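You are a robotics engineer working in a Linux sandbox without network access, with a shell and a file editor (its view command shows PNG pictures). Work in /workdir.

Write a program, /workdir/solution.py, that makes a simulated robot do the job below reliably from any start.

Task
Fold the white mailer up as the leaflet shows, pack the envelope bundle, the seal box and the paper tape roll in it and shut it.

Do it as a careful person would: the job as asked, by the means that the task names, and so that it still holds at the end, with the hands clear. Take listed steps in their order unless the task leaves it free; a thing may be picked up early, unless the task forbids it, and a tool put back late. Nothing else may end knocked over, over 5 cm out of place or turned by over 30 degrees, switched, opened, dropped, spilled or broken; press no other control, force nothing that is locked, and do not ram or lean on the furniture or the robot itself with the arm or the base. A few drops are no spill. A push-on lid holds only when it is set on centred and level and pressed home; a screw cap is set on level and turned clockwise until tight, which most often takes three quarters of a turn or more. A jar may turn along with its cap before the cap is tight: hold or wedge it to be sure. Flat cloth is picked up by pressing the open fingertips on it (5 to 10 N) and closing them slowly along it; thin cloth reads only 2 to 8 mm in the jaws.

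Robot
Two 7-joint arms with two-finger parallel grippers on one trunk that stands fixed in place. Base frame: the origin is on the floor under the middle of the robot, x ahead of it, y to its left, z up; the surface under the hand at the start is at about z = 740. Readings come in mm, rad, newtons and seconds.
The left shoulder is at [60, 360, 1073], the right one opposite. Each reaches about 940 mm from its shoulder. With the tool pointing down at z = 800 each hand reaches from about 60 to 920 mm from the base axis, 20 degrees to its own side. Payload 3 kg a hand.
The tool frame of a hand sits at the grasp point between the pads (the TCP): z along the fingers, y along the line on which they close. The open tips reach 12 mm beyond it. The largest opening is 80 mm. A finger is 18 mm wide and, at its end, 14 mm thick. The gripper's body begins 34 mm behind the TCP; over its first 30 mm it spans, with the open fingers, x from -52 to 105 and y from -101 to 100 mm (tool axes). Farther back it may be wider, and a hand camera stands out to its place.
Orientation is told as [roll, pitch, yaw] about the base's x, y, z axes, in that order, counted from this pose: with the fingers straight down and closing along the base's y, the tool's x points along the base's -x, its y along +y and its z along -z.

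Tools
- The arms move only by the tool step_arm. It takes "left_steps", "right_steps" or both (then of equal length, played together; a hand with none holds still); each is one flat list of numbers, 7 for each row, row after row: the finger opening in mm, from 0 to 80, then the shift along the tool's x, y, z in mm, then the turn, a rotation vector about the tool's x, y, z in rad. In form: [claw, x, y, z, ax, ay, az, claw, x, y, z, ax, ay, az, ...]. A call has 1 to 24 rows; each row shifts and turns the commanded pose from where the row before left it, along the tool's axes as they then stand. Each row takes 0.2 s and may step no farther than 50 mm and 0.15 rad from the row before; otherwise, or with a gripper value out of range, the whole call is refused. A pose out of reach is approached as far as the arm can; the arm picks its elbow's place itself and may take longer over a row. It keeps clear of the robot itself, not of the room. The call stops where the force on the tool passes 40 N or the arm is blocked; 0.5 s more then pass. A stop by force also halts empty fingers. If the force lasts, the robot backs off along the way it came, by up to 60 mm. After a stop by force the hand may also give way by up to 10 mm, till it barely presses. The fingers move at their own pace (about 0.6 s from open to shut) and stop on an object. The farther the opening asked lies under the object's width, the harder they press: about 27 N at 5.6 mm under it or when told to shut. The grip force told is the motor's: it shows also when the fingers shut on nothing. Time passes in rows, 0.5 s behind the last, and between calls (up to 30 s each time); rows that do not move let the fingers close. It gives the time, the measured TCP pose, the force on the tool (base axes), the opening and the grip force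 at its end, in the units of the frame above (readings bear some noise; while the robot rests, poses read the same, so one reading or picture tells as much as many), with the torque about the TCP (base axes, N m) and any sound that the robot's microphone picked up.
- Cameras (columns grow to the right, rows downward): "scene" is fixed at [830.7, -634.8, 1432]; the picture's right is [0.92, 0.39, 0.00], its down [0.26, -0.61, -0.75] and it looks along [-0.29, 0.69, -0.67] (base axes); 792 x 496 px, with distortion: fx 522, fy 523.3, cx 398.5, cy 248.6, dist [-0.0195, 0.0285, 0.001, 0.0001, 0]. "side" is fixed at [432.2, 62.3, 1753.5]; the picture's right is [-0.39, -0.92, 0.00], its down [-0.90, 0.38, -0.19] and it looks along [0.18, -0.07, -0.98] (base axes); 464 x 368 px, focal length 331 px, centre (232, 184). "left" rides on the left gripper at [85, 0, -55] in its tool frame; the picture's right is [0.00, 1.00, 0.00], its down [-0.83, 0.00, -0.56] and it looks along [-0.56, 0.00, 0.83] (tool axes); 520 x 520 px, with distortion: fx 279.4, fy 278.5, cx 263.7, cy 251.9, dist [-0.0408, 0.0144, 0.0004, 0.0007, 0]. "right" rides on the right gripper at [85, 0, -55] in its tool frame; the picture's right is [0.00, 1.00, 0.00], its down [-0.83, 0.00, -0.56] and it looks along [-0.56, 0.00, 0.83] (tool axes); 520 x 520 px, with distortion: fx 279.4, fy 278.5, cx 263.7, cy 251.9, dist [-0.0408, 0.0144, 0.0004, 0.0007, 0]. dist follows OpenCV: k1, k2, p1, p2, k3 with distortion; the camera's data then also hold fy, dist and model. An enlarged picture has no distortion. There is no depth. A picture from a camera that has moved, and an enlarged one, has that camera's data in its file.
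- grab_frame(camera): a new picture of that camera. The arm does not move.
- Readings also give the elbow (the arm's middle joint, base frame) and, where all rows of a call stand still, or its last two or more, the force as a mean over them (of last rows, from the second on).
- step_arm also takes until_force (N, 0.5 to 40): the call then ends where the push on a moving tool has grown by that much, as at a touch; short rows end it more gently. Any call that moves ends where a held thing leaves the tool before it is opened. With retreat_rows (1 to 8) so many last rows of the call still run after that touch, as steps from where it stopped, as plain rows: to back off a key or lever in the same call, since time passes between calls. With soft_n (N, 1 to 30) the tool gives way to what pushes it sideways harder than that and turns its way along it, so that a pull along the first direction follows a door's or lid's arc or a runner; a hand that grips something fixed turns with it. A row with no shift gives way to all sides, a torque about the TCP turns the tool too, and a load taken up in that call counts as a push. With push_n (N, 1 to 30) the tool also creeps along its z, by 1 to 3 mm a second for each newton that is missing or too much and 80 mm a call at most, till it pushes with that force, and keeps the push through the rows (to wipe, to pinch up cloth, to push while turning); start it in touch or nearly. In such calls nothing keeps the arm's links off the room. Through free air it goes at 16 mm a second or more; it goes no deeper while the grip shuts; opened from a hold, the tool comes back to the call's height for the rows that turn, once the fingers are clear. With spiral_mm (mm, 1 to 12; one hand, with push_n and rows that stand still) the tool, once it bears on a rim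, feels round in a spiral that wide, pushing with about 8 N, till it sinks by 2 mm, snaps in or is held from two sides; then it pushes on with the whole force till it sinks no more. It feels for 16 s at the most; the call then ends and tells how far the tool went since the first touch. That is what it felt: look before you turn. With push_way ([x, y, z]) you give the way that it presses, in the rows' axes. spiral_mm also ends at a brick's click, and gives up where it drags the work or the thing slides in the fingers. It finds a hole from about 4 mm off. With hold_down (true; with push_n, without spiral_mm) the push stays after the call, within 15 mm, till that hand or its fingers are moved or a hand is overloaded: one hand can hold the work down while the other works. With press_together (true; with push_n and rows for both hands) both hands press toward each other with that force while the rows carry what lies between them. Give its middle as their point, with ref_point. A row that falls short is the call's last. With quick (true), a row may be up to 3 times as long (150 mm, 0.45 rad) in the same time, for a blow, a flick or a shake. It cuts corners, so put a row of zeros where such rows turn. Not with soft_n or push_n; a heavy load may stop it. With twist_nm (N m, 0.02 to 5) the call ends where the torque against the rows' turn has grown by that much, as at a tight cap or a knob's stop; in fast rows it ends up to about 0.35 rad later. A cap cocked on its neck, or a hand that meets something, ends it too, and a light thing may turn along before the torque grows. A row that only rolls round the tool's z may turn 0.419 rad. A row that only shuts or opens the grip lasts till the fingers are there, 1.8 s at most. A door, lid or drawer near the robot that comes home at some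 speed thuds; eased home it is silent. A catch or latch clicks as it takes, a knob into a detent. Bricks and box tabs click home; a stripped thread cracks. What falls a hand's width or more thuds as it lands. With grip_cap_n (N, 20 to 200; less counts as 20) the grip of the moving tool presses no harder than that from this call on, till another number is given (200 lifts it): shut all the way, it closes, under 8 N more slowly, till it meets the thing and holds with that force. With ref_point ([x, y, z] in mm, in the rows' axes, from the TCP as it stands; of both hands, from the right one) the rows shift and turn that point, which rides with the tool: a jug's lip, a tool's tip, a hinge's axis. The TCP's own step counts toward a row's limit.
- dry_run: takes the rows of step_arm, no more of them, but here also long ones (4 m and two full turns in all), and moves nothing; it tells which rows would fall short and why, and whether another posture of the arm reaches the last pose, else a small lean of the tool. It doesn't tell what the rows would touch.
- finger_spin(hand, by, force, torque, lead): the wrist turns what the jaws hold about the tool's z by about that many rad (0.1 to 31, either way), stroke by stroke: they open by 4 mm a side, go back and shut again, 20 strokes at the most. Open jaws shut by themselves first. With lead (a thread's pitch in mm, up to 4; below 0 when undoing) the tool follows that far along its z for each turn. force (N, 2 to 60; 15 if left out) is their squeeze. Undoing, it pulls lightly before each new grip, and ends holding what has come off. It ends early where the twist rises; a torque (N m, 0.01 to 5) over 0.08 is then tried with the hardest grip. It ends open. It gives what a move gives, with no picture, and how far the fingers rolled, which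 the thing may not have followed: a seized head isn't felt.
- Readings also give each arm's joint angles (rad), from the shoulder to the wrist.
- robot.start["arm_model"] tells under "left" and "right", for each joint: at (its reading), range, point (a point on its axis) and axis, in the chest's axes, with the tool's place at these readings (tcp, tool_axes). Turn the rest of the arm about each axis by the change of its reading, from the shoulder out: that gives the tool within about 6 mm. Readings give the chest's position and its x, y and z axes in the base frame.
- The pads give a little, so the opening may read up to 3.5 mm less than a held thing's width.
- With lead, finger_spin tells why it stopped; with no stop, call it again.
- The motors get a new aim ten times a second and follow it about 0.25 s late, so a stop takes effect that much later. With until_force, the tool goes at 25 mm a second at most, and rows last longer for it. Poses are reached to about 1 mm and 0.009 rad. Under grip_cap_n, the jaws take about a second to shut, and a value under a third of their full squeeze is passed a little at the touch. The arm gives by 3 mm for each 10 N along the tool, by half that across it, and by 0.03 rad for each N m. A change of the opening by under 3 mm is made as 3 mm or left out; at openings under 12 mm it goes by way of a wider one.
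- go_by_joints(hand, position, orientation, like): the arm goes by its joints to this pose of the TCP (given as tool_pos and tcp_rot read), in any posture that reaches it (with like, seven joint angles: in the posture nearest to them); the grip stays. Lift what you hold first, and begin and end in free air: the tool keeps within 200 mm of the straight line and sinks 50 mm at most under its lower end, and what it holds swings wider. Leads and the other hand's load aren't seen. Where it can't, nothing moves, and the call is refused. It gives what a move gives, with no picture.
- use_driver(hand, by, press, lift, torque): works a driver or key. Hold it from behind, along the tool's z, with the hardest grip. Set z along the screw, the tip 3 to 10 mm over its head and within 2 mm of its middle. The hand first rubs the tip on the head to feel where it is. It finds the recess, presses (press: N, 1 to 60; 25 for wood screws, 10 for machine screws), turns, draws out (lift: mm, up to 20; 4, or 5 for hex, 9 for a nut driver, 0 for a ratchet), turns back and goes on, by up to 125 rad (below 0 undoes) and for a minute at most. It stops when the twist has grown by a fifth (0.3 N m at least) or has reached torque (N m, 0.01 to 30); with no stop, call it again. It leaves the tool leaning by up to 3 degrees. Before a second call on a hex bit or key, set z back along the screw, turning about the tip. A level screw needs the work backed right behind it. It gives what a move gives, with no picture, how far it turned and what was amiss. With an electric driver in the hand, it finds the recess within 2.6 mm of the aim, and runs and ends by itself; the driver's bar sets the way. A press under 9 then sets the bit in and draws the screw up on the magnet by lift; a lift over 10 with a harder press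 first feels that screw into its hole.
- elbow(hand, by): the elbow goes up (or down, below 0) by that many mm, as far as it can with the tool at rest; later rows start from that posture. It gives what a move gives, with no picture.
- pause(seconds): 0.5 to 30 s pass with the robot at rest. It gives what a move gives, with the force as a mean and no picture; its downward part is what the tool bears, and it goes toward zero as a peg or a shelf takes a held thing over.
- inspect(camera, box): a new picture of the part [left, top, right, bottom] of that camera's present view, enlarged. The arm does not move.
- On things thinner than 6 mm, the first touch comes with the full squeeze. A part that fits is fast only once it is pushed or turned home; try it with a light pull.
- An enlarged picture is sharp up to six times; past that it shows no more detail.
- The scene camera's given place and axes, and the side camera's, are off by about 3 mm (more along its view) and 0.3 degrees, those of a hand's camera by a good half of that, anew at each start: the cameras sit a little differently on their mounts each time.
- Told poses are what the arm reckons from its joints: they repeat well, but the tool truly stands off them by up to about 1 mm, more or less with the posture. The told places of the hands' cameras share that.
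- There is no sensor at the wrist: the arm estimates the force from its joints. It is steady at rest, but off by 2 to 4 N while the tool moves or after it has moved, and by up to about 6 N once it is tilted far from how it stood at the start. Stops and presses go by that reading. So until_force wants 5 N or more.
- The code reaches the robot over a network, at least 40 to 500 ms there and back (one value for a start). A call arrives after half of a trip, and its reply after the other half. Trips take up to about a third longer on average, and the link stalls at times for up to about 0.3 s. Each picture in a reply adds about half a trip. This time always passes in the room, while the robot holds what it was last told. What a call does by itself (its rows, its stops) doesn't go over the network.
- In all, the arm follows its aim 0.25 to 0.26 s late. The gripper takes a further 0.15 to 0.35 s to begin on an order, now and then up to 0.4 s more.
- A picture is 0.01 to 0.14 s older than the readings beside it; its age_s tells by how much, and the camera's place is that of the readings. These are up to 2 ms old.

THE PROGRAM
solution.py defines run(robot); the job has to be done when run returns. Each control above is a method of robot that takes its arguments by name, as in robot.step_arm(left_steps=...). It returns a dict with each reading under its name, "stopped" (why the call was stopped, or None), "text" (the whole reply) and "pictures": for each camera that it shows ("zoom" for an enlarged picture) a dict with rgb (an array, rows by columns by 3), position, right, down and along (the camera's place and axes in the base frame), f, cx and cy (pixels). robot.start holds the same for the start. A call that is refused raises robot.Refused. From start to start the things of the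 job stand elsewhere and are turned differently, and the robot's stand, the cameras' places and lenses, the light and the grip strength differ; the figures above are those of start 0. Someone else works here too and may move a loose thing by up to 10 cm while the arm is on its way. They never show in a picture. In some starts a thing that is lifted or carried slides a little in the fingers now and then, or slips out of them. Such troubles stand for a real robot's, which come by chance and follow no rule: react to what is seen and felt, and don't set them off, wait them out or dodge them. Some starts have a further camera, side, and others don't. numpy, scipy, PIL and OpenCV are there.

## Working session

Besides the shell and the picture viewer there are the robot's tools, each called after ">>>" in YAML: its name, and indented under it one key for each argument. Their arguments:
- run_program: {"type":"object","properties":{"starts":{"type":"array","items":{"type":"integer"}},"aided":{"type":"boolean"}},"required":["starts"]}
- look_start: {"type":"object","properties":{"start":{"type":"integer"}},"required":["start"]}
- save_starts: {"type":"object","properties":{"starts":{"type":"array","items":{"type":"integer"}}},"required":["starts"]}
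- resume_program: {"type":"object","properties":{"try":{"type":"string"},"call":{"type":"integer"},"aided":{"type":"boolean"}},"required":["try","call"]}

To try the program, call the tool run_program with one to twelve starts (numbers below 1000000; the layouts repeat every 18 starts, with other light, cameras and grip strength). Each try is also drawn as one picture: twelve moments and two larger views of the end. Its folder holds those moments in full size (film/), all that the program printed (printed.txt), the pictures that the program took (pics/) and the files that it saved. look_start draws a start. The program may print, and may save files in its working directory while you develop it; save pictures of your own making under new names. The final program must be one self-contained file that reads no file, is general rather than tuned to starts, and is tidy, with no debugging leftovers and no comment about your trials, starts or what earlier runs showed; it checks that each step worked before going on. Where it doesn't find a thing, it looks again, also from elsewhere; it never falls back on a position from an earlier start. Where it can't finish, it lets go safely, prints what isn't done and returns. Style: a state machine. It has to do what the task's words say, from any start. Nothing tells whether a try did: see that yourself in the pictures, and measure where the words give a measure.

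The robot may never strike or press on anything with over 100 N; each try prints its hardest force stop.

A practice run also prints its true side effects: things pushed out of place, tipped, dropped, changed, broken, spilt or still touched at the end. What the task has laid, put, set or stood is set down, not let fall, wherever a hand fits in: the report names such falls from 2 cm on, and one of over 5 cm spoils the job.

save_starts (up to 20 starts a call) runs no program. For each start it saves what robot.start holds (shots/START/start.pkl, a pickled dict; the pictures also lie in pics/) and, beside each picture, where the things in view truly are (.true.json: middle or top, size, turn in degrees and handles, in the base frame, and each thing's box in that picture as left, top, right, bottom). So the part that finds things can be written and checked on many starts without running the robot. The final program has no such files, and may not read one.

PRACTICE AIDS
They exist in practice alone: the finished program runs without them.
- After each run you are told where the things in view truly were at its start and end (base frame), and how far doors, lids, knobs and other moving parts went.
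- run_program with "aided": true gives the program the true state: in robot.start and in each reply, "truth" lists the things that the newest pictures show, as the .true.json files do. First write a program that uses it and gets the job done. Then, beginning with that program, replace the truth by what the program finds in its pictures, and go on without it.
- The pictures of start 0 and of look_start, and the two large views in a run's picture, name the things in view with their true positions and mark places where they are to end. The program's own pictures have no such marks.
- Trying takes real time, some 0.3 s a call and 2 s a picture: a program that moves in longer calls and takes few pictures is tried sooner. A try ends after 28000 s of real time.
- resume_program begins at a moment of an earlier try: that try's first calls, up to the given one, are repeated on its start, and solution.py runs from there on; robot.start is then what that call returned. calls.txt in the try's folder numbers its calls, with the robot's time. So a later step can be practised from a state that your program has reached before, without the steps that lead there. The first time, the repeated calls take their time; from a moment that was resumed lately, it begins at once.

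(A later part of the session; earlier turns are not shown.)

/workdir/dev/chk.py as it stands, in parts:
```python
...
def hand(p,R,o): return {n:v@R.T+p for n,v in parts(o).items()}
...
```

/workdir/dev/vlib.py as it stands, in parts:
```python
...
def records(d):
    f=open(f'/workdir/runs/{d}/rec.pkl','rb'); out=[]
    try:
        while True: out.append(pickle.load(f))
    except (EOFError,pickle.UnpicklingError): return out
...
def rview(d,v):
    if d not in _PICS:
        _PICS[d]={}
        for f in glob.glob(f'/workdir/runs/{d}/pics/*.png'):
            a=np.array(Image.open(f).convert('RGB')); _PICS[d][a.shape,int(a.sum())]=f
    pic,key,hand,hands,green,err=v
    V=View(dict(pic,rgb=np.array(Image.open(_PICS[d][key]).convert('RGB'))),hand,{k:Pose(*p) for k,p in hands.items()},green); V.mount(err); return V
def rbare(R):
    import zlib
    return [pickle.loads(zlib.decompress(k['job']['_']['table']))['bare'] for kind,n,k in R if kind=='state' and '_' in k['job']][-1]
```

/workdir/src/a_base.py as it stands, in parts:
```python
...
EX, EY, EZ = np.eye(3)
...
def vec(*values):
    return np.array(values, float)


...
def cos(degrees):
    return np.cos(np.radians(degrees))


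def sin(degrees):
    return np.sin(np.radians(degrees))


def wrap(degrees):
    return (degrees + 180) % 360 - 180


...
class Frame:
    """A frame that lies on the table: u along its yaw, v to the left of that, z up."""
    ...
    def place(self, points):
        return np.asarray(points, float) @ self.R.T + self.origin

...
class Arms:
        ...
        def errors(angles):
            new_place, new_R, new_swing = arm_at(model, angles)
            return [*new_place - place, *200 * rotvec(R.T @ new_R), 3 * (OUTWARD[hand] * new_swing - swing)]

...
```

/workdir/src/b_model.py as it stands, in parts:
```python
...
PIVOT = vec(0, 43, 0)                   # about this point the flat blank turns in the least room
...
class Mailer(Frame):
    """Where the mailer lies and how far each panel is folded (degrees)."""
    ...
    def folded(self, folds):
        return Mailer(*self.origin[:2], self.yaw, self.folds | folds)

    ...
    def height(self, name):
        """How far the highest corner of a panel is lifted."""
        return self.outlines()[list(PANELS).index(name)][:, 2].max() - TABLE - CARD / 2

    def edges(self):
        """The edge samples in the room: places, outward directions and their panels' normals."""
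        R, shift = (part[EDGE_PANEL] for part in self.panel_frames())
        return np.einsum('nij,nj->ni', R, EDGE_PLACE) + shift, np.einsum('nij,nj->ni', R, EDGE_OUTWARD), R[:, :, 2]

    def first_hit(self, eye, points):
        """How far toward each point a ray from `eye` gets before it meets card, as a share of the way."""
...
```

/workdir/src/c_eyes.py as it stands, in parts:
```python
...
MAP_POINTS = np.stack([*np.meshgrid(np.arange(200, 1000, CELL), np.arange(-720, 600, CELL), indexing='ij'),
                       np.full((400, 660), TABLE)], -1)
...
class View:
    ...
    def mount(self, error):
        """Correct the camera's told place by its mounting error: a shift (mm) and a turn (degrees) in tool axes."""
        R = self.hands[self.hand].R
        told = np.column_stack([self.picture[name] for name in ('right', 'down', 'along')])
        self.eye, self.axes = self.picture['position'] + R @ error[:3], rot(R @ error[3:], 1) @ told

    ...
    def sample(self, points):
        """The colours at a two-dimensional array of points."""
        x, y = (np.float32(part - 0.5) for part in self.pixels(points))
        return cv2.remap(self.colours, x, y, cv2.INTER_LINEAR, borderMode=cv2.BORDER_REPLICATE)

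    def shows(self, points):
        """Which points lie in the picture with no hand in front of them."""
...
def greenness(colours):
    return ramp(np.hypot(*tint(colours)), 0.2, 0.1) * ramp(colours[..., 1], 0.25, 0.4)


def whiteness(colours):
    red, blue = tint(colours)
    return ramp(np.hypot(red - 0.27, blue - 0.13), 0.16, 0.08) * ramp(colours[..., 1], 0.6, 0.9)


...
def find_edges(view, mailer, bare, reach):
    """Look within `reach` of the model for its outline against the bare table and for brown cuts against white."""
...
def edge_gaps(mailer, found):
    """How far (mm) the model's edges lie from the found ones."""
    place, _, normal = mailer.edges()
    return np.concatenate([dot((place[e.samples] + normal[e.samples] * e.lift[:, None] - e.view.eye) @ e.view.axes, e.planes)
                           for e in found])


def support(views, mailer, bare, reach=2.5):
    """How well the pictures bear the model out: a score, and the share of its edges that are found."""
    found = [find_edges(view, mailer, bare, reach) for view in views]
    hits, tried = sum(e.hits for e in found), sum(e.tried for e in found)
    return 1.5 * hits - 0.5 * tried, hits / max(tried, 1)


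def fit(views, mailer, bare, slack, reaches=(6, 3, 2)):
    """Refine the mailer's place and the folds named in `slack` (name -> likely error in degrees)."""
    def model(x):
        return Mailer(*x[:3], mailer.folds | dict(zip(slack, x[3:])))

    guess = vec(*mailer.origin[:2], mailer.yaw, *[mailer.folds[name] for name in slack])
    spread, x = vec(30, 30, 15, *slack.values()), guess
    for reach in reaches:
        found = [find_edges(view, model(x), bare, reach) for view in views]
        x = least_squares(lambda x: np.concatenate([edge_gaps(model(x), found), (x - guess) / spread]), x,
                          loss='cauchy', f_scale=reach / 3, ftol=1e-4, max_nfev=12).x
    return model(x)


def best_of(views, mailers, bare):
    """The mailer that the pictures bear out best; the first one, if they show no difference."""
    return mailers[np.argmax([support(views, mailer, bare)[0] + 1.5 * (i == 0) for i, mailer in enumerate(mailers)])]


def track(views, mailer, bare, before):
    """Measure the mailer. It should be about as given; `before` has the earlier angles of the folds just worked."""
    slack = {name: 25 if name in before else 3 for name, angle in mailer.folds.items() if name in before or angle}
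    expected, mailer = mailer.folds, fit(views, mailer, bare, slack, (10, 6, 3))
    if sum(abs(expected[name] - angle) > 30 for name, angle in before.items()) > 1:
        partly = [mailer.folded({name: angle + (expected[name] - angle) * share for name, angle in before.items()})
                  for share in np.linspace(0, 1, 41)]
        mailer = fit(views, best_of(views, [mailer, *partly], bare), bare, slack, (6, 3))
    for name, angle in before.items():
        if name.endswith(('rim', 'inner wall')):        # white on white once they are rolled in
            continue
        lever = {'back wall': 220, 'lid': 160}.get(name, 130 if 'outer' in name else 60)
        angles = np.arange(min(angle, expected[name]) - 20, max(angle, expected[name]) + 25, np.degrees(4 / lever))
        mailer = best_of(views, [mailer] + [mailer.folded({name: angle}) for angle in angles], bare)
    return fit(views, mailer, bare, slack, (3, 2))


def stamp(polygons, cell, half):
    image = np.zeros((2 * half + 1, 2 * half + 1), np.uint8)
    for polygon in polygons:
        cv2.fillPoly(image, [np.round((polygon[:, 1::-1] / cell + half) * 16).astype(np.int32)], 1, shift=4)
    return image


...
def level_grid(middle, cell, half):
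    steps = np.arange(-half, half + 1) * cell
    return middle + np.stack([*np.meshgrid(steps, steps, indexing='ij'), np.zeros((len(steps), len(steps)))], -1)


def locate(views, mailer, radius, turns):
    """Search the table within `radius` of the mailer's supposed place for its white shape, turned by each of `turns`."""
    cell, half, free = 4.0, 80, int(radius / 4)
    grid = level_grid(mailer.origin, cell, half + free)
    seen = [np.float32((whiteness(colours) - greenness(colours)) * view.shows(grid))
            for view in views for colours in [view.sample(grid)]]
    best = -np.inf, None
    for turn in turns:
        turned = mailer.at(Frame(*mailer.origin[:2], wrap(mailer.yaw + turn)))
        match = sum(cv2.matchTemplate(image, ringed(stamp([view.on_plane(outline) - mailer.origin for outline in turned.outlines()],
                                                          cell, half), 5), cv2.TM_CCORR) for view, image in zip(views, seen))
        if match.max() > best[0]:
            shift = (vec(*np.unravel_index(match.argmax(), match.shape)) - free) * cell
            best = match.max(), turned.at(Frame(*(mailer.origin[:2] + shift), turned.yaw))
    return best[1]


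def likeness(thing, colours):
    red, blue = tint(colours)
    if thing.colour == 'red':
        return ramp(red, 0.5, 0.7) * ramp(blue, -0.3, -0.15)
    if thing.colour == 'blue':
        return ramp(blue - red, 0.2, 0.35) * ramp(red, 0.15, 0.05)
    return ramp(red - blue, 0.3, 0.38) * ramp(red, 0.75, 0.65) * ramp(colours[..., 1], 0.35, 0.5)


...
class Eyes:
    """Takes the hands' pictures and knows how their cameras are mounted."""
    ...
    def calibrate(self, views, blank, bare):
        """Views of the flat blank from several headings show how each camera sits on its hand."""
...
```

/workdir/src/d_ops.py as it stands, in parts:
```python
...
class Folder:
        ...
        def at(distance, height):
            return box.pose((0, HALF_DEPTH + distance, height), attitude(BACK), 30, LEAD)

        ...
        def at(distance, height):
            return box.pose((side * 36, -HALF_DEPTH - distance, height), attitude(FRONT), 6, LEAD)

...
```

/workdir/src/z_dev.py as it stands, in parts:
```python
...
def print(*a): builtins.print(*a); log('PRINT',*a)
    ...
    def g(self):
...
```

>>> run_program:
  starts: [1,2,4,5,7,8]
  aided: true

```text
start 1: the program ran to its end; ended at 65 s after 38 calls; force stops 0; side effects: none; picture: runs/052_start1/film.png
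truly, at the start (base frame, mm): white mailer middle [687.0, -92.0, 741.0], turned 114.0 degrees; envelope bundle middle [528.0, 138.0, 748.0], turned 48.0 degrees; white mailer inside top [684.0, -94.0, 743.0], turned 114.0 degrees; seal box middle [698.0, 150.0, 748.0], turned -8.0 degrees; paper tape roll middle [697.0, -407.0, 748.0], turned 1.0 degrees; white mailer right inner wall middle [612.0, 76.0, 741.0], turned to -0.0 degrees (shut 90.0, open 0.0); white mailer right wall top middle [626.0, 45.0, 741.0], turned to -0.0 degrees (shut 90.0, open 0.0); white mailer right outer wall middle [640.0, 13.0, 741.0], turned to -0.0 degrees (shut 90.0, open 0.0); white mailer right back ear middle [571.0, -32.0, 741.0], turned to 0.0 degrees (shut 90.0, open 0.0); white mailer tuck flap middle [466.0, -191.0, 741.0], turned to -0.0 degrees (shut 90.0, open 0.0); white mailer lid middle [537.0, -159.0, 741.0], turned to -0.0 degrees (shut 90.0, open 0.0); white mailer left lid wing middle [576.0, -246.0, 741.0], turned to 0.0 degrees (shut 90.0, open 0.0); white mailer right lid wing middle [498.0, -72.0, 741.0], turned to 0.0 degrees (shut 90.0, open 0.0); white mailer right front ear middle [720.0, 35.0, 741.0], turned to -0.0 degrees (shut 90.0, open 0.0); white mailer back wall middle [611.0, -126.0, 741.0], turned to -0.0 degrees (shut 90.0, open 0.0); white mailer left back ear middle [654.0, -219.0, 741.0], turned to 0.0 degrees (shut 90.0, open 0.0)
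truly, at the end (base frame, mm): white mailer middle [687.0, -92.0, 741.0], turned 114.0 degrees; envelope bundle middle [528.0, 138.0, 748.0], turned 48.0 degrees; white mailer inside top [684.0, -94.0, 743.0], turned 114.0 degrees; seal box middle [698.0, 150.0, 748.0], turned -8.0 degrees; paper tape roll middle [697.0, -407.0, 748.0], turned 1.0 degrees; white mailer back wall middle [611.0, -126.0, 741.0], turned to -0.0 degrees (shut 90.0, open 0.0); white mailer front wall middle [763.0, -59.0, 741.0], turned to 0.0 degrees (shut 90.0, open 0.0); white mailer left back ear middle [654.0, -219.0, 741.0], turned to 0.0 degrees (shut 90.0, open 0.0); white mailer left outer wall middle [734.0, -197.0, 741.0], turned to -0.0 degrees (shut 90.0, open 0.0); white mailer right back ear middle [571.0, -32.0, 741.0], turned to 0.0 degrees (shut 90.0, open 0.0); white mailer right outer wall middle [640.0, 13.0, 741.0], turned to -0.0 degrees (shut 90.0, open 0.0); white mailer lid middle [537.0, -159.0, 741.0], turned to -0.0 degrees (shut 90.0, open 0.0); white mailer left front ear middle [803.0, -153.0, 741.0], turned to -0.0 degrees (shut 90.0, open 0.0); white mailer left wall top middle [748.0, -229.0, 741.0], turned to -0.0 degrees (shut 90.0, open 0.0); white mailer right front ear middle [720.0, 35.0, 741.0], turned to -0.0 degrees (shut 90.0, open 0.0); white mailer right wall top middle [626.0, 45.0, 741.0], turned to -0.0 degrees (shut 90.0, open 0.0)
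truly, parts that move: white mailer right inner wall turns from 90 (shut) to 0 (open) degrees: -0 at the start, -0 to -0 on the way, -0 at the end; white mailer right wall top turns from 90 (shut) to 0 (open) degrees: -0 at the start, -0 to -0 on the way, -0 at the end; white mailer right outer wall turns from 90 (shut) to 0 (open) degrees: -0 at the start, -0 to -0 on the way, -0 at the end; white mailer right back ear turns from 90 (shut) to 0 (open) degrees: 0 at the start, 0 to 0 on the way, 0 at the end; white mailer tuck flap turns from 90 (shut) to 0 (open) degrees: -0 at the start, -0 to -0 on the way, -0 at the end; white mailer lid turns from 90 (shut) to 0 (open) degrees: -0 at the start, -0 to -0 on the way, -0 at the end; white mailer left lid wing turns from 90 (shut) to 0 (open) degrees: 0 at the start, 0 to 0 on the way, 0 at the end; white mailer right lid wing turns from 90 (shut) to 0 (open) degrees: 0 at the start, 0 to 0 on the way, 0 at the end

start 2: the program ran to its end; ended at 79 s after 38 calls; force stops 0; side effects: none; picture: runs/052_start2/film.png
truly, at the start (base frame, mm): white mailer middle [558.0, -100.0, 741.0], turned -93.0 degrees; envelope bundle middle [657.0, 190.0, 748.0], turned -80.0 degrees; white mailer inside top [562.0, -101.0, 743.0], turned -93.0 degrees; seal box middle [758.0, 138.0, 748.0], turned 129.0 degrees; paper tape roll middle [695.0, -286.0, 748.0], turned 103.0 degrees; white mailer right wall top middle [549.0, -250.0, 741.0], turned to -0.0 degrees (shut 90.0, open 0.0); white mailer right outer wall middle [551.0, -215.0, 741.0], turned to -0.0 degrees (shut 90.0, open 0.0); white mailer right inner wall middle [547.0, -284.0, 741.0], turned to -0.0 degrees (shut 90.0, open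 0.0); white mailer right front ear middle [471.0, -198.0, 741.0], turned to -0.0 degrees (shut 90.0, open 0.0); white mailer right back ear middle [634.0, -208.0, 741.0], turned to 0.0 degrees (shut 90.0, open 0.0); white mailer front wall middle [476.0, -96.0, 741.0], turned to 0.0 degrees (shut 90.0, open 0.0); white mailer left inner wall middle [569.0, 83.0, 741.0], turned to -0.0 degrees (shut 90.0, open 0.0); white mailer back wall middle [641.0, -105.0, 741.0], turned to -0.0 degrees (shut 90.0, open 0.0); white mailer right lid wing middle [717.0, -205.0, 741.0], turned to 0.0 degrees (shut 90.0, open 0.0); white mailer left wall top middle [567.0, 49.0, 741.0], turned to -0.0 degrees (shut 90.0, open 0.0); white mailer left back ear middle [646.0, -3.0, 741.0], turned to 0.0 degrees (shut 90.0, open 0.0)
truly, at the end (base frame, mm): white mailer middle [558.0, -100.0, 741.0], turned -93.0 degrees; envelope bundle middle [657.0, 190.0, 748.0], turned -80.0 degrees; white mailer inside top [562.0, -101.0, 743.0], turned -93.0 degrees; seal box middle [758.0, 138.0, 748.0], turned 129.0 degrees; paper tape roll middle [695.0, -286.0, 748.0], turned 103.0 degrees; white mailer back wall middle [641.0, -105.0, 741.0], turned to -0.0 degrees (shut 90.0, open 0.0); white mailer lid middle [722.0, -110.0, 741.0], turned to -0.0 degrees (shut 90.0, open 0.0); white mailer right back ear middle [634.0, -208.0, 741.0], turned to 0.0 degrees (shut 90.0, open 0.0); white mailer left back ear middle [646.0, -3.0, 741.0], turned to 0.0 degrees (shut 90.0, open 0.0); white mailer right outer wall middle [551.0, -215.0, 741.0], turned to -0.0 degrees (shut 90.0, open 0.0); white mailer left outer wall middle [565.0, 14.0, 741.0], turned to -0.0 degrees (shut 90.0, open 0.0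); white mailer right lid wing middle [717.0, -205.0, 741.0], turned to 0.0 degrees (shut 90.0, open 0.0); white mailer left lid wing middle [728.0, -15.0, 741.0], turned to 0.0 degrees (shut 90.0, open 0.0); white mailer front wall middle [476.0, -96.0, 741.0], turned to 0.0 degrees (shut 90.0, open 0.0); white mailer right wall top middle [549.0, -250.0, 741.0], turned to -0.0 degrees (shut 90.0, open 0.0); white mailer left wall top middle [567.0, 49.0, 741.0], turned to -0.0 degrees (shut 90.0, open 0.0)
truly, parts that move: white mailer right wall top turns from 90 (shut) to 0 (open) degrees: -0 at the start, -0 to -0 on the way, -0 at the end; white mailer right outer wall turns from 90 (shut) to 0 (open) degrees: -0 at the start, -0 to -0 on the way, -0 at the end; white mailer right inner wall turns from 90 (shut) to 0 (open) degrees: -0 at the start, -0 to -0 on the way, -0 at the end; white mailer right front ear turns from 90 (shut) to 0 (open) degrees: -0 at the start, -0 to -0 on the way, -0 at the end; white mailer right back ear turns from 90 (shut) to 0 (open) degrees: 0 at the start, 0 to 0 on the way, 0 at the end; white mailer front wall turns from 90 (shut) to 0 (open) degrees: 0 at the start, 0 to 0 on the way, 0 at the end; white mailer left inner wall turns from 90 (shut) to 0 (open) degrees: -0 at the start, -0 to -0 on the way, -0 at the end; white mailer back wall turns from 90 (shut) to 0 (open) degrees: -0 at the start, -0 to -0 on the way, -0 at the end

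start 4: the program ran to its end; ended at 76 s after 38 calls; force stops 0; side effects: none; picture: runs/052_start4/film.png
truly, at the start (base frame, mm): white mailer middle [555.0, 56.0, 741.0], turned -126.0 degrees; envelope bundle middle [474.0, 328.0, 748.0], turned -80.0 degrees; white mailer inside top [558.0, 53.0, 743.0], turned -126.0 degrees; seal box middle [692.0, 292.0, 748.0], turned -76.0 degrees; paper tape roll middle [466.0, -226.0, 748.0], turned 12.0 degrees; white mailer right lid wing middle [632.0, -118.0, 741.0], turned to 0.0 degrees (shut 90.0, open 0.0); white mailer right back ear middle [561.0, -75.0, 741.0], turned to 0.0 degrees (shut 90.0, open 0.0); gusset envelope left flap middle [599.0, -331.0, 741.0], turned to -0.0 degrees (shut 90.0, open 0.0); gusset envelope left gusset middle [599.0, -360.0, 741.0], turned to -0.0 degrees (shut 90.0, open 0.0); white mailer lid middle [688.0, -41.0, 741.0], turned to -0.0 degrees (shut 90.0, open 0.0); white mailer left front ear middle [550.0, 186.0, 741.0], turned to -0.0 degrees (shut 90.0, open 0.0); white mailer tuck flap middle [751.0, -87.0, 741.0], turned to -0.0 degrees (shut 90.0, open 0.0); white mailer right inner wall middle [447.0, -93.0, 741.0], turned to -0.0 degrees (shut 90.0, open 0.0); white mailer right wall top middle [467.0, -66.0, 741.0], turned to -0.0 degrees (shut 90.0, open 0.0); white mailer right outer wall middle [487.0, -37.0, 741.0], turned to -0.0 degrees (shut 90.0, open 0.0); white mailer back wall middle [622.0, 7.0, 741.0], turned to -0.0 degrees (shut 90.0, open 0.0)
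truly, at the end (base frame, mm): white mailer middle [555.0, 56.0, 741.0], turned -126.0 degrees; envelope bundle middle [474.0, 328.0, 748.0], turned -80.0 degrees; white mailer inside top [558.0, 53.0, 743.0], turned -126.0 degrees; seal box middle [692.0, 292.0, 748.0], turned -76.0 degrees; paper tape roll middle [466.0, -226.0, 748.0], turned 12.0 degrees; white mailer back wall middle [622.0, 7.0, 741.0], turned to -0.0 degrees (shut 90.0, open 0.0); white mailer left back ear middle [681.0, 90.0, 741.0], turned to 0.0 degrees (shut 90.0, open 0.0); white mailer lid middle [688.0, -41.0, 741.0], turned to -0.0 degrees (shut 90.0, open 0.0); white mailer right back ear middle [561.0, -75.0, 741.0], turned to 0.0 degrees (shut 90.0, open 0.0); white mailer left outer wall middle [623.0, 148.0, 741.0], turned to -0.0 degrees (shut 90.0, open 0.0); white mailer left lid wing middle [744.0, 36.0, 741.0], turned to 0.0 degrees (shut 90.0, open 0.0); white mailer right outer wall middle [487.0, -37.0, 741.0], turned to -0.0 degrees (shut 90.0, open 0.0); white mailer front wall middle [488.0, 104.0, 741.0], turned to 0.0 degrees (shut 90.0, open 0.0); white mailer right lid wing middle [632.0, -118.0, 741.0], turned to 0.0 degrees (shut 90.0, open 0.0); white mailer left wall top middle [643.0, 177.0, 741.0], turned to -0.0 degrees (shut 90.0, open 0.0); white mailer left front ear middle [550.0, 186.0, 741.0], turned to -0.0 degrees (shut 90.0, open 0.0)
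truly, parts that move: white mailer right lid wing turns from 90 (shut) to 0 (open) degrees: 0 at the start, 0 to 0 on the way, 0 at the end; white mailer right back ear turns from 90 (shut) to 0 (open) degrees: 0 at the start, 0 to 0 on the way, 0 at the end; gusset envelope left flap turns from 90 (shut) to 0 (open) degrees: -0 at the start, -0 to -0 on the way, -0 at the end; gusset envelope left gusset turns from 90 (shut) to 0 (open) degrees: -0 at the start, -0 to -0 on the way, -0 at the end; white mailer lid turns from 90 (shut) to 0 (open) degrees: -0 at the start, -0 to -0 on the way, -0 at the end; white mailer left front ear turns from 90 (shut) to 0 (open) degrees: -0 at the start, -0 to -0 on the way, -0 at the end; white mailer tuck flap turns from 90 (shut) to 0 (open) degrees: -0 at the start, -0 to -0 on the way, -0 at the end; white mailer right inner wall turns from 90 (shut) to 0 (open) degrees: -0 at the start, -0 to -0 on the way, -0 at the end

start 5: the program ran to its end; ended at 67 s after 38 calls; force stops 0; side effects: none; picture: runs/052_start5/film.png
truly, at the start (base frame, mm): white mailer middle [645.0, -19.0, 741.0], turned -175.0 degrees; envelope bundle middle [509.0, 253.0, 748.0], turned 90.0 degrees; white mailer inside top [645.0, -23.0, 743.0], turned -175.0 degrees; seal box middle [735.0, 184.0, 748.0], turned -41.0 degrees; paper tape roll middle [490.0, -314.0, 748.0], turned -21.0 degrees; white mailer right lid wing middle [566.0, -192.0, 741.0], turned to 0.0 degrees (shut 90.0, open 0.0); white mailer front wall middle [637.0, 63.0, 741.0], turned to 0.0 degrees (shut 90.0, open 0.0); white mailer right back ear middle [551.0, -110.0, 741.0], turned to 0.0 degrees (shut 90.0, open 0.0); white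 mailer left front ear middle [739.0, 72.0, 741.0], turned to -0.0 degrees (shut 90.0, open 0.0); white mailer right front ear middle [535.0, 52.0, 741.0], turned to -0.0 degrees (shut 90.0, open 0.0); white mailer right inner wall middle [462.0, -37.0, 741.0], turned to -0.0 degrees (shut 90.0, open 0.0); white mailer right wall top middle [496.0, -33.0, 741.0], turned to -0.0 degrees (shut 90.0, open 0.0); white mailer lid middle [661.0, -183.0, 741.0], turned to -0.0 degrees (shut 90.0, open 0.0); white mailer tuck flap middle [668.0, -260.0, 741.0], turned to -0.0 degrees (shut 90.0, open 0.0); gusset envelope left flap middle [600.0, -380.0, 741.0], turned to -0.0 degrees (shut 90.0, open 0.0); white mailer right outer wall middle [531.0, -30.0, 741.0], turned to -0.0 degrees (shut 90.0, open 0.0)
truly, at the end (base frame, mm): white mailer middle [645.0, -19.0, 741.0], turned -175.0 degrees; envelope bundle middle [509.0, 253.0, 748.0], turned 90.0 degrees; white mailer inside top [645.0, -23.0, 743.0], turned -175.0 degrees; seal box middle [735.0, 184.0, 748.0], turned -41.0 degrees; paper tape roll middle [490.0, -314.0, 748.0], turned -21.0 degrees; white mailer back wall middle [653.0, -102.0, 741.0], turned to -0.0 degrees (shut 90.0, open 0.0); white mailer left back ear middle [755.0, -91.0, 741.0], turned to 0.0 degrees (shut 90.0, open 0.0); white mailer left outer wall middle [760.0, -8.0, 741.0], turned to -0.0 degrees (shut 90.0, open 0.0); white mailer lid middle [661.0, -183.0, 741.0], turned to -0.0 degrees (shut 90.0, open 0.0); white mailer front wall middle [637.0, 63.0, 741.0], turned to 0.0 degrees (shut 90.0, open 0.0); white mailer right back ear middle [551.0, -110.0, 741.0], turned to 0.0 degrees (shut 90.0, open 0.0); white mailer left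 wall top middle [794.0, -5.0, 741.0], turned to -0.0 degrees (shut 90.0, open 0.0); white mailer left lid wing middle [755.0, -174.0, 741.0], turned to 0.0 degrees (shut 90.0, open 0.0); white mailer right outer wall middle [531.0, -30.0, 741.0], turned to -0.0 degrees (shut 90.0, open 0.0); white mailer left front ear middle [739.0, 72.0, 741.0], turned to -0.0 degrees (shut 90.0, open 0.0); white mailer right lid wing middle [566.0, -192.0, 741.0], turned to 0.0 degrees (shut 90.0, open 0.0)
truly, parts that move: white mailer right lid wing turns from 90 (shut) to 0 (open) degrees: 0 at the start, 0 to 0 on the way, 0 at the end; white mailer front wall turns from 90 (shut) to 0 (open) degrees: 0 at the start, 0 to 0 on the way, 0 at the end; white mailer right back ear turns from 90 (shut) to 0 (open) degrees: 0 at the start, 0 to 0 on the way, 0 at the end; white mailer left front ear turns from 90 (shut) to 0 (open) degrees: -0 at the start, -0 to -0 on the way, -0 at the end; white mailer right front ear turns from 90 (shut) to 0 (open) degrees: -0 at the start, -0 to -0 on the way, -0 at the end; white mailer right inner wall turns from 90 (shut) to 0 (open) degrees: -0 at the start, -0 to -0 on the way, -0 at the end; white mailer right wall top turns from 90 (shut) to 0 (open) degrees: -0 at the start, -0 to -0 on the way, -0 at the end; white mailer lid turns from 90 (shut) to 0 (open) degrees: -0 at the start, -0 to -0 on the way, -0 at the end

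start 7: the program ran to its end; ended at 65 s after 38 calls; force stops 0; side effects: none; picture: runs/052_start7/film.png
truly, at the start (base frame, mm): white mailer middle [560.0, -76.0, 741.0], turned 43.0 degrees; envelope bundle middle [451.0, 211.0, 748.0], turned -114.0 degrees; white mailer inside top [557.0, -73.0, 743.0], turned 43.0 degrees; seal box middle [650.0, 170.0, 748.0], turned 24.0 degrees; paper tape roll middle [547.0, -310.0, 748.0], turned 22.0 degrees; white mailer right lid wing middle [518.0, 109.0, 741.0], turned to 0.0 degrees (shut 90.0, open 0.0); white mailer right back ear middle [580.0, 53.0, 741.0], turned to 0.0 degrees (shut 90.0, open 0.0); white mailer lid middle [448.0, 44.0, 741.0], turned to -0.0 degrees (shut 90.0, open 0.0); white mailer tuck flap middle [395.0, 101.0, 741.0], turned to -0.0 degrees (shut 90.0, open 0.0); white mailer left front ear middle [540.0, -206.0, 741.0], turned to -0.0 degrees (shut 90.0, open 0.0); white mailer right wall top middle [670.0, 26.0, 741.0], turned to -0.0 degrees (shut 90.0, open 0.0); white mailer right inner wall middle [695.0, 49.0, 741.0], turned to -0.0 degrees (shut 90.0, open 0.0); white mailer front wall middle [616.0, -137.0, 741.0], turned to 0.0 degrees (shut 90.0, open 0.0); white mailer right outer wall middle [644.0, 2.0, 741.0], turned to -0.0 degrees (shut 90.0, open 0.0); white mailer back wall middle [503.0, -15.0, 741.0], turned to -0.0 degrees (shut 90.0, open 0.0); white mailer left outer wall middle [476.0, -155.0, 741.0], turned to -0.0 degrees (shut 90.0, open 0.0)
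truly, at the end (base frame, mm): white mailer middle [560.0, -76.0, 741.0], turned 43.0 degrees; envelope bundle middle [451.0, 211.0, 748.0], turned -114.0 degrees; white mailer inside top [557.0, -73.0, 743.0], turned 43.0 degrees; seal box middle [650.0, 170.0, 748.0], turned 24.0 degrees; paper tape roll middle [547.0, -310.0, 748.0], turned 22.0 degrees; white mailer back wall middle [503.0, -15.0, 741.0], turned to -0.0 degrees (shut 90.0, open 0.0); white mailer right back ear middle [580.0, 53.0, 741.0], turned to 0.0 degrees (shut 90.0, open 0.0); white mailer right outer wall middle [644.0, 2.0, 741.0], turned to -0.0 degrees (shut 90.0, open 0.0); white mailer front wall middle [616.0, -137.0, 741.0], turned to 0.0 degrees (shut 90.0, open 0.0); white mailer left back ear middle [429.0, -86.0, 741.0], turned to 0.0 degrees (shut 90.0, open 0.0); white mailer left outer wall middle [476.0, -155.0, 741.0], turned to -0.0 degrees (shut 90.0, open 0.0); white mailer lid middle [448.0, 44.0, 741.0], turned to -0.0 degrees (shut 90.0, open 0.0); white mailer right wall top middle [670.0, 26.0, 741.0], turned to -0.0 degrees (shut 90.0, open 0.0); white mailer right front ear middle [691.0, -66.0, 741.0], turned to -0.0 degrees (shut 90.0, open 0.0); white mailer right lid wing middle [518.0, 109.0, 741.0], turned to 0.0 degrees (shut 90.0, open 0.0); white mailer left front ear middle [540.0, -206.0, 741.0], turned to -0.0 degrees (shut 90.0, open 0.0)
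truly, parts that move: white mailer right lid wing turns from 90 (shut) to 0 (open) degrees: 0 at the start, 0 to 0 on the way, 0 at the end; white mailer right back ear turns from 90 (shut) to 0 (open) degrees: 0 at the start, 0 to 0 on the way, 0 at the end; white mailer lid turns from 90 (shut) to 0 (open) degrees: -0 at the start, -0 to -0 on the way, -0 at the end; white mailer tuck flap turns from 90 (shut) to 0 (open) degrees: -0 at the start, -0 to -0 on the way, -0 at the end; white mailer left front ear turns from 90 (shut) to 0 (open) degrees: -0 at the start, -0 to -0 on the way, -0 at the end; white mailer right wall top turns from 90 (shut) to 0 (open) degrees: -0 at the start, -0 to -0 on the way, -0 at the end; white mailer right inner wall turns from 90 (shut) to 0 (open) degrees: -0 at the start, -0 to -0 on the way, -0 at the end; white mailer front wall turns from 90 (shut) to 0 (open) degrees: 0 at the start, 0 to 0 on the way, 0 at the end

start 8: the program ran to its end; ended at 81 s after 38 calls; force stops 0; side effects: none; picture: runs/052_start8/film.png
truly, at the start (base frame, mm): white mailer middle [547.0, -49.0, 741.0], turned -105.0 degrees; envelope bundle middle [545.0, 236.0, 748.0], turned 132.0 degrees; white mailer inside top [551.0, -50.0, 743.0], turned -105.0 degrees; seal box middle [717.0, 167.0, 748.0], turned -147.0 degrees; paper tape roll middle [729.0, -341.0, 748.0], turned 72.0 degrees; white mailer left inner wall middle [595.0, 128.0, 741.0], turned to -0.0 degrees (shut 90.0, open 0.0); white mailer left wall top middle [587.0, 95.0, 741.0], turned to -0.0 degrees (shut 90.0, open 0.0); white mailer left front ear middle [495.0, 71.0, 741.0], turned to -0.0 degrees (shut 90.0, open 0.0); white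 mailer left outer wall middle [577.0, 62.0, 741.0], turned to -0.0 degrees (shut 90.0, open 0.0); white mailer left back ear middle [653.0, 28.0, 741.0], turned to 0.0 degrees (shut 90.0, open 0.0); white mailer front wall middle [467.0, -27.0, 741.0], turned to 0.0 degrees (shut 90.0, open 0.0); white mailer right inner wall middle [499.0, -227.0, 741.0], turned to -0.0 degrees (shut 90.0, open 0.0); white mailer right back ear middle [599.0, -170.0, 741.0], turned to 0.0 degrees (shut 90.0, open 0.0); white mailer right wall top middle [508.0, -194.0, 741.0], turned to -0.0 degrees (shut 90.0, open 0.0); white mailer right lid wing middle [681.0, -184.0, 741.0], turned to 0.0 degrees (shut 90.0, open 0.0); white mailer right outer wall middle [517.0, -160.0, 741.0], turned to -0.0 degrees (shut 90.0, open 0.0)
truly, at the end (base frame, mm): white mailer middle [547.0, -49.0, 741.0], turned -105.0 degrees; envelope bundle middle [545.0, 236.0, 748.0], turned 132.0 degrees; white mailer inside top [551.0, -50.0, 743.0], turned -105.0 degrees; seal box middle [717.0, 167.0, 748.0], turned -147.0 degrees; paper tape roll middle [729.0, -341.0, 748.0], turned 72.0 degrees; white mailer back wall middle [627.0, -71.0, 741.0], turned to -0.0 degrees (shut 90.0, open 0.0); white mailer left back ear middle [653.0, 28.0, 741.0], turned to 0.0 degrees (shut 90.0, open 0.0); white mailer lid middle [706.0, -92.0, 741.0], turned to -0.0 degrees (shut 90.0, open 0.0); white mailer right back ear middle [599.0, -170.0, 741.0], turned to 0.0 degrees (shut 90.0, open 0.0); white mailer left outer wall middle [577.0, 62.0, 741.0], turned to -0.0 degrees (shut 90.0, open 0.0); white mailer left lid wing middle [731.0, -1.0, 741.0], turned to 0.0 degrees (shut 90.0, open 0.0); white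 mailer right outer wall middle [517.0, -160.0, 741.0], turned to -0.0 degrees (shut 90.0, open 0.0); white mailer right lid wing middle [681.0, -184.0, 741.0], turned to 0.0 degrees (shut 90.0, open 0.0); white mailer front wall middle [467.0, -27.0, 741.0], turned to 0.0 degrees (shut 90.0, open 0.0); white mailer left wall top middle [587.0, 95.0, 741.0], turned to -0.0 degrees (shut 90.0, open 0.0); white mailer right wall top middle [508.0, -194.0, 741.0], turned to -0.0 degrees (shut 90.0, open 0.0)
truly, parts that move: white mailer left inner wall turns from 90 (shut) to 0 (open) degrees: -0 at the start, -0 to -0 on the way, -0 at the end; white mailer left wall top turns from 90 (shut) to 0 (open) degrees: -0 at the start, -0 to -0 on the way, -0 at the end; white mailer left front ear turns from 90 (shut) to 0 (open) degrees: -0 at the start, -0 to -0 on the way, -0 at the end; white mailer left outer wall turns from 90 (shut) to 0 (open) degrees: -0 at the start, -0 to -0 on the way, -0 at the end; white mailer left back ear turns from 90 (shut) to 0 (open) degrees: 0 at the start, 0 to 0 on the way, 0 at the end; white mailer front wall turns from 90 (shut) to 0 (open) degrees: 0 at the start, 0 to 0 on the way, 0 at the end; white mailer right inner wall turns from 90 (shut) to 0 (open) degrees: -0 at the start, -0 to -0 on the way, -0 at the end; white mailer right back ear turns from 90 (shut) to 0 (open) degrees: 0 at the start, 0 to 0 on the way, 0 at the end
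```

```bash
cd /workdir; ls runs | tail -6; cat runs/052*/log.txt | head -20
```

```text
052_start1
052_start2
052_start4
052_start5
052_start7
052_start8
[11] 18s go_by_joints left [-1.5  1.1  2.   2.5 -1.   1.4  0.5] [-1.5  1.1  2.   2.5 -1.   1.4  0.5] 
[12] 23s go_by_joints right [-2.   1.1  2.   2.5 -0.9  1.4  0.1] [-2.   1.1  2.   2.5 -0.9  1.4  0.1] 
[11] 22s go_by_joints left [-1.5  1.1  2.   2.5 -1.   1.4  0.6] [-1.5  1.1  2.   2.5 -1.   1.4  0.5] 
[12] 28s go_by_joints right [-2.   1.1  2.   2.5 -1.   1.4  0. ] [-2.   1.1  2.   2.5 -1.   1.4  0. ] 
[11] 22s go_by_joints left [-1.9  1.1  2.   2.5 -1.   1.4  0.2] [-1.9  1.1  2.   2.5 -0.9  1.4  0.2] 
[12] 27s go_by_joints right [-1.6  1.1  2.   2.5 -1.   1.4  0.4] [-1.6  1.1  2.   2.5 -0.9  1.4  0.4] 
[11] 19s go_by_joints left [-1.7  1.1  2.   2.5 -1.   1.4  0.4] [-1.7  1.1  2.   2.5 -0.9  1.4  0.3] 
[12] 24s go_by_joints right [-1.8  1.1  2.   2.5 -1.   1.4  0.3] [-1.8  1.1  2.   2.5 -0.9  1.4  0.3] 
[11] 19s go_by_joints left [-1.5  1.1  2.   2.5 -1.   1.4  0.5] [-1.5  1.1  2.   2.5 -0.9  1.4  0.5] 
[12] 24s go_by_joints right [-2.   1.1  2.   2.5 -1.   1.4  0.1] [-2.   1.1  2.   2.5 -1.   1.4  0.1] 
[11] 23s go_by_joints left [-1.6  1.1  2.   2.5 -1.   1.4  0.4] [-1.6  1.1  2.   2.5 -0.9  1.4  0.4] 
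[12] 28s go_by_joints right [-1.9  1.1  2.   2.5 -1.   1.4  0.2] [-1.9  1.1  2.   2.5 -1.   1.4  0.2] 
```

```bash
cd /workdir; cat > dev/v8.py <<'EOF'
exec(open('/workdir/dev/vlib.py').read())
anyw=np.ones(MAP_POINTS.shape[:2],bool)
D={}
for d in sorted(glob.glob('/workdir/runs/052*')):
    d=d.split('/')[-1]; R=[k for kind,n,k in records(d) if kind=='cal']; t=R[0]['truth']
    D[d]=(Mailer(t[0],t[1],t[3]),[(k['tag'],rview(d,v)) for k in R for v in k['views']])
for use in sys.argv[1:]:
    errs=[]
    for d,(t,V) in D.items():
        E=Eyes(None)
        for tag,v in V: v.mount(np.zeros(6))
        b=E.calibrate([v for tag,v in V if tag in use],t,anyw) if use!='-' else t
        row=[]
        for tag,v in V:
            v.mount(E.errors[v.hand]); g=fit([v],t,anyw,{}); e=(g.place(PIVOT)-t.place(PIVOT))[:2]; row.append((tag+v.hand[0],e))
        errs.append(row)
        if len(sys.argv)<4: print(d[-2:],' '.join(f'{n}({e[0]:.1f},{e[1]:.1f})' for n,e in row),E.errors['left'][2].round(1),E.errors['right'][2].round(1))
    print(use,' '.join(f"{tag}: rms {np.sqrt(np.mean(np.square(a))):.2f} max {np.abs(a).max():.1f} |" for tag in 'ABCDEF' for a in [np.array([e for row in errs for n,e in row if n[0]==tag])]))
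EOF
python3 dev/v8.py AB; python3 dev/v8.py - ABC ABCD ABEF ABCDEF CDEF DEF AEF EF
```

```text
t1 Al(-0.1,0.1) Ar(0.0,-0.0) Bl(-0.2,0.1) Br(-0.1,-0.1) Cl(-0.7,-0.1) Cr(2.7,0.3) Dl(-0.4,-0.4) El(-0.4,-0.3) Fl(-0.9,-0.6) Dr(3.7,0.1) Er(1.1,-0.6) Fr(0.9,-0.4) 0.6 1.3
t2 Al(0.0,-1.2) Ar(0.2,-2.2) Bl(-0.4,-1.6) Br(-0.3,-2.3) Cl(2.7,-2.1) Cr(-0.9,-1.2) Dl(3.8,-2.1) El(2.0,-4.6) Fl(4.9,1.0) Dr(-0.7,0.5) Er(-1.0,-0.3) Fr(0.6,0.3) 0.8 -1.4
t4 Al(0.2,-0.6) Ar(0.2,-0.7) Bl(0.1,-0.5) Br(0.1,-0.7) Cl(0.0,-1.3) Cr(1.0,-1.1) Dl(0.2,-1.2) El(-0.6,-1.4) Fl(0.2,-0.5) Dr(1.3,-1.0) Er(1.2,-0.8) Fr(0.1,-1.3) 0.3 1.2
t5 Al(-0.6,-0.1) Ar(-0.5,0.1) Bl(-0.3,-0.1) Br(-0.3,0.1) Cl(0.3,-1.2) Cr(-1.0,0.1) Dl(1.0,-0.8) El(0.5,0.3) Fl(-1.3,-1.1) Dr(-1.3,0.1) Er(-0.4,-1.1) Fr(-2.8,0.3) 1.0 4.6
t7 Al(0.6,-1.6) Ar(0.6,-1.6) Bl(0.5,-1.6) Br(0.5,-1.7) Cl(0.1,-1.7) Cr(0.7,-0.9) Dl(0.1,-1.6) El(-0.9,-0.3) Fl(-1.9,-0.9) Dr(1.2,-0.7) Er(1.0,-1.3) Fr(-0.1,-0.5) 4.0 2.2
t8 Al(0.1,0.4) Ar(-0.1,-0.2) Bl(-0.3,0.2) Br(-0.3,-0.4) Cl(-0.1,0.0) Cr(-0.2,-0.6) Dl(0.5,-0.2) El(-0.1,-0.6) Fl(0.3,0.7) Dr(0.2,-0.6) Er(0.4,0.3) Fr(1.1,-0.8) -1.7 -1.8
AB A: rms 0.77 max 2.2 | B: rms 0.81 max 2.3 | C: rms 1.16 max 2.7 | D: rms 1.38 max 3.8 | E: rms 1.26 max 4.6 | F: rms 1.42 max 4.9 |
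- A: rms 1.46 max 3.1 | B: rms 1.52 max 3.4 | C: rms 1.62 max 4.6 | D: rms 1.61 max 4.1 | E: rms 1.88 max 5.1 | F: rms 1.30 max 2.9 |
ABC A: rms 0.71 max 1.6 | B: rms 0.71 max 1.8 | C: rms 0.72 max 1.6 | D: rms 0.75 max 1.4 | E: rms 0.93 max 3.0 | F: rms 1.00 max 2.2 |
ABCD A: rms 0.78 max 2.1 | B: rms 0.82 max 1.9 | C: rms 0.71 max 1.7 | D: rms 0.61 max 1.5 | E: rms 1.12 max 4.3 | F: rms 0.96 max 2.3 |
ABEF A: rms 0.69 max 1.8 | B: rms 0.69 max 1.7 | C: rms 0.84 max 2.2 | D: rms 0.94 max 2.9 | E: rms 0.74 max 2.1 | F: rms 0.61 max 1.4 |
ABCDEF A: rms 0.77 max 2.3 | B: rms 0.77 max 1.8 | C: rms 0.64 max 1.4 | D: rms 0.62 max 1.5 | E: rms 0.80 max 2.3 | F: rms 0.64 max 1.3 |
CDEF A: rms 1.33 max 3.3 | B: rms 1.00 max 2.3 | C: rms 0.53 max 1.2 | D: rms 0.43 max 1.0 | E: rms 0.79 max 2.3 | F: rms 0.57 max 1.2 |
DEF A: rms 1.54 max 4.0 | B: rms 1.18 max 2.7 | C: rms 0.76 max 2.0 | D: rms 0.39 max 1.0 | E: rms 0.74 max 1.9 | F: rms 0.59 max 1.3 |
AEF A: rms 0.41 max 1.0 | B: rms 0.95 max 2.0 | C: rms 0.78 max 2.1 | D: rms 0.81 max 2.7 | E: rms 0.70 max 1.7 | F: rms 0.52 max 1.1 |
EF A: rms 1.06 max 2.8 | B: rms 1.00 max 2.6 | C: rms 0.75 max 1.5 | D: rms 0.72 max 2.5 | E: rms 0.71 max 1.7 | F: rms 0.50 max 1.1 |
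```

```bash
cd /workdir && cp -r src dev/src_050 && python3 - <<'EOF'
import re
p='/workdir/src/c_eyes.py'; s=open(p).read()
old=s[s.index('def fit(views'):s.index('def best_of')]
new='''def fit(views, mailer, bare, slack, reaches=(6, 3, 2)):
    """Refine the mailer's place and the folds named in `slack` (name -> likely error in degrees)."""
    def model(x):
        return Mailer(*x[:3], mailer.folds | dict(zip(slack, x[3:])))

    def errors(x, found, scale):
        gaps = edge_gaps(model(x), found)
        return np.concatenate([scale * np.sign(gaps) * np.sqrt(np.log1p((gaps / scale) ** 2)), (x - guess) / spread])

    guess = vec(*mailer.origin[:2], mailer.yaw, *[mailer.folds[name] for name in slack])
    spread, x = vec(30, 30, 15, *slack.values()), guess
    for reach in reaches:
        found = [find_edges(view, model(x), bare, reach) for view in views]
        x = least_squares(errors, x, args=(found, reach / 3), x_scale=spread, ftol=1e-4, max_nfev=12).x
    return model(x)


'''
s=s.replace(old,new)
old=s[s.index('def track(views'):s.index('def stamp(')]
new='''def track(views, mailer, bare, before):
    """Measure the mailer. It should be about as given; `before` has the earlier angles of the folds just worked."""
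    slack = {name: 15 if name in before else 2 for name, angle in mailer.folds.items() if name in before or abs(angle) > 2}
    expected, mailer = mailer.folds, fit(views, mailer, bare, slack, (10, 6, 3))
    if sum(abs(expected[name] - angle) > 30 for name, angle in before.items()) > 1:
        partly = [mailer.folded({name: angle + (expected[name] - angle) * share for name, angle in before.items()})
                  for share in np.linspace(0, 1, 41)]
        mailer = fit(views, best_of(views, [mailer, *partly], bare), bare, slack, (6, 3))
    for name, angle in before.items():
        lever = {'back wall': 220, 'lid': 160}.get(name, 130 if 'outer' in name else 60)
        angles = np.arange(min(angle, expected[name]) - 20, max(angle, expected[name]) + 20, np.degrees(4 / lever))
        mailer = best_of(views, [mailer] + [mailer.folded({name: angle}) for angle in angles], bare)
    return fit(views, mailer, bare, slack, (3, 2))


'''
s=s.replace(old,new)
old=s[s.index('def locate(views'):s.index('def likeness(')]
new='''def locate(views, mailer, radius, turns):
    """Search within `radius` of the mailer's supposed place, at each of `turns`, for white inside its edges
    and green outside them. The pictures are laid on level planes, each for the edges of that height."""
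    cell, half, free, layer = 4.0, 80, int(radius / 4), 12.0
    place, outward, _ = (part[::2] for part in mailer.edges())
    scores = np.zeros((len(turns), 2 * free + 1, 2 * free + 1), np.float32)
    for view in views:
        outside = place + 8 * outward
        points = np.vstack([place - 6 * outward, outside[np.isinf(mailer.first_hit(view.eye, outside))]]) - mailer.origin
        levels = np.round(points[:, 2] / layer) * layer
        for level in np.unique(levels):
            grid = level_grid(mailer.origin + EZ * level, cell, half + free)
            colours = view.sample(grid)
            white = np.float32((whiteness(colours) - greenness(colours)) * view.shows(grid))
            for number in np.flatnonzero(levels == level):
                seen = white if number < len(place) else -2 * white
                for score, turn in zip(scores, turns):
                    row, column = (half + 0.5 + vec([cos(turn), -sin(turn)], [sin(turn), cos(turn)]) @ points[number, :2] / cell).astype(int)
                    score += seen[row:row + len(score), column:column + len(score)]
    turn, *shift = np.unravel_index(scores.argmax(), scores.shape)
    return mailer.at(Frame(*mailer.origin[:2] + (vec(*shift) - free) * cell, wrap(mailer.yaw + turns[turn])))


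'''
s=s.replace(old,new)
open(p,'w').write(s)
EOF
cat > dev/v9.py <<'EOF'
# locate test: displaced priors on recorded looks
exec(open('/workdir/dev/vlib.py').read())
rng=np.random.default_rng(1)
for d in sys.argv[1:]:
    R=records(d); bare=rbare(R); out=[]; last=None
    for kind,n,k in R:
        if kind=='track' and k['truth'] and n!=last:
            last=n
            V=[rview(d,v) for v in k['views']]; t=Mailer(*k['truth']); p=Mailer(*k['prior']); ch=k['changed']
            a=rng.uniform(0,360); r=rng.uniform(15,100); p=p.at(Frame(t.origin[0]+r*cos(a),t.origin[1]+r*sin(a),t.yaw+rng.uniform(-30,30)))
            t0=time.time(); l=locate(V,p,130,range(-48,49,4)); t1=time.time()-t0; m=track(V,l,bare,ch); e=m.origin-t.origin
            out.append(f'{n}:{np.linalg.norm(l.origin-t.origin):.0f}/{wrap(l.yaw-t.yaw):.0f}>{np.linalg.norm(e):.0f}({support(V,m,bare)[1]:.2f})')
    print(d,f'{t1:.1f}s',' '.join(out))
EOF
(python3 dev/v9.py 050_start3 &  python3 dev/v9.py 050_start1; wait) 2>&1; head -20 dev/v4.py
```

```text
050_start3 2.0s 52:1/-1>1(0.91) 69:1/-1>1(0.91) 86:1/-1>1(0.90) 109:3/-2>1(0.91) 128:1/0>0(0.80) 138:20/-2>0(0.92) 147:4/-1>1(0.89) 156:9/1>1(0.90) 167:6/-2>0(0.91) 186:3/4>1(0.94) 200:7/-1>2(0.81) 208:4/1>1(0.96) 221:2/-2>1(0.89) 229:3/1>1(0.96) 242:5/0>1(0.89) 251:2/-1>1(0.96)
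050_start1 2.1s 74:5/-1>1(0.87) 92:4/-1>1(0.84) 109:3/-1>1(0.81) 132:2/-2>2(0.71) 151:1/0>1(0.87) 160:1/2>3(0.88) 161:32/-1>25(0.51) 164:45/1>49(0.39) 165:22/2>4(0.87) 168:44/0>62(0.43) 177:4/-1>3(0.89) 178:4/1>3(0.82) 181:6/2>4(0.88) 182:4/1>4(0.84) 185:9/0>2(0.84) 194:16/-1>4(0.92) 205:5/-1>3(0.91) 213:2/-2>2(0.66) 222:5/1>3(0.91) 223:2/-2>3(0.85) 226:7/-3>3(0.92) 227:4/-1>3(0.85) 230:8/-2>2(0.84) 245:4/-1>3(0.87) 251:4/1>1(0.67) 259:3/1>1(0.90) 268:7/-2>2(0.88) 278:5/-1>1(0.89) 289:7/-0>1(0.87) 309:6/1>1(0.93) 325:5/-2>2(0.93) 331:2/-1>2(0.57) 355:3/1>2(0.57) 379:4/-0>1(0.63) 402:2/-1>1(0.63) 411:3/2>3(0.87) 422:4/1>1(0.85) 428:3/-0>1(0.79) 437:6/1>2(0.81) 448:2/1>1(0.80) 454:2/2>2(0.65) 456:1/0>3(0.39) 460:1/-1>3(0.64) 462:2/1>3(0.38) 466:2/1>2(0.66) 474:2/1>2(0.71) 486:3/-1>3(0.77) 502:4/-2>1(0.72)
exec(open('/workdir/dev/vlib.py').read())
ims=[]
for s in (1,3,6,10,12,16):
    d=pickle.load(open(f'/workdir/runs/045_start{s}/survey.pkl','rb')); V=[mkview(x) for x in d][:4]
    T={t['name']:t for x in d for t in x[4]}; t=T['white mailer']; t0=time.time()
    M=Mailer(*t['centre'][:2],t['yaw']); pl={th:Frame(*T[th.name]['centre'][:2],T[th.name]['yaw']) for th in THINGS}
    tb=Table(V,M,pl); t1=time.time(); P=tb.plan(M,pl)
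    print(s,tb.edge,tb.back(0),P.flat.origin[:2],P.flat.yaw,P.upright.origin[:2],P.corners,{k.colour:v.origin[:2] for k,v in P.parking.items()},round(t1-t0,1),round(time.time()-t1,1))
    im=np.uint8(np.where(tb.bare[...,None],(60,120,80),np.where(tb.to_fixed[...,None]==0,(200,200,200),(0,0,0)))).copy()
    def poly(os,c):
        for o in os: cv2.polylines(im,[np.round((o[:,:2]-MAP_CORNER)/CELL)[:,::-1].astype(np.int32)],True,c,1)
    poly(M.outlines(),(255,255,255)); poly(M.at(P.flat).outlines(),(255,255,0)); poly(M.folded(WALLS_UP).at(P.upright).outlines(),(0,255,255))
    poly([footprint(k,v) for k,v in pl.items()],(255,255,255)); poly([footprint(k,v) for k,v in P.parking.items()],(255,0,0))
    ims.append(im[::-1,::-1])
save(ims,2)
```

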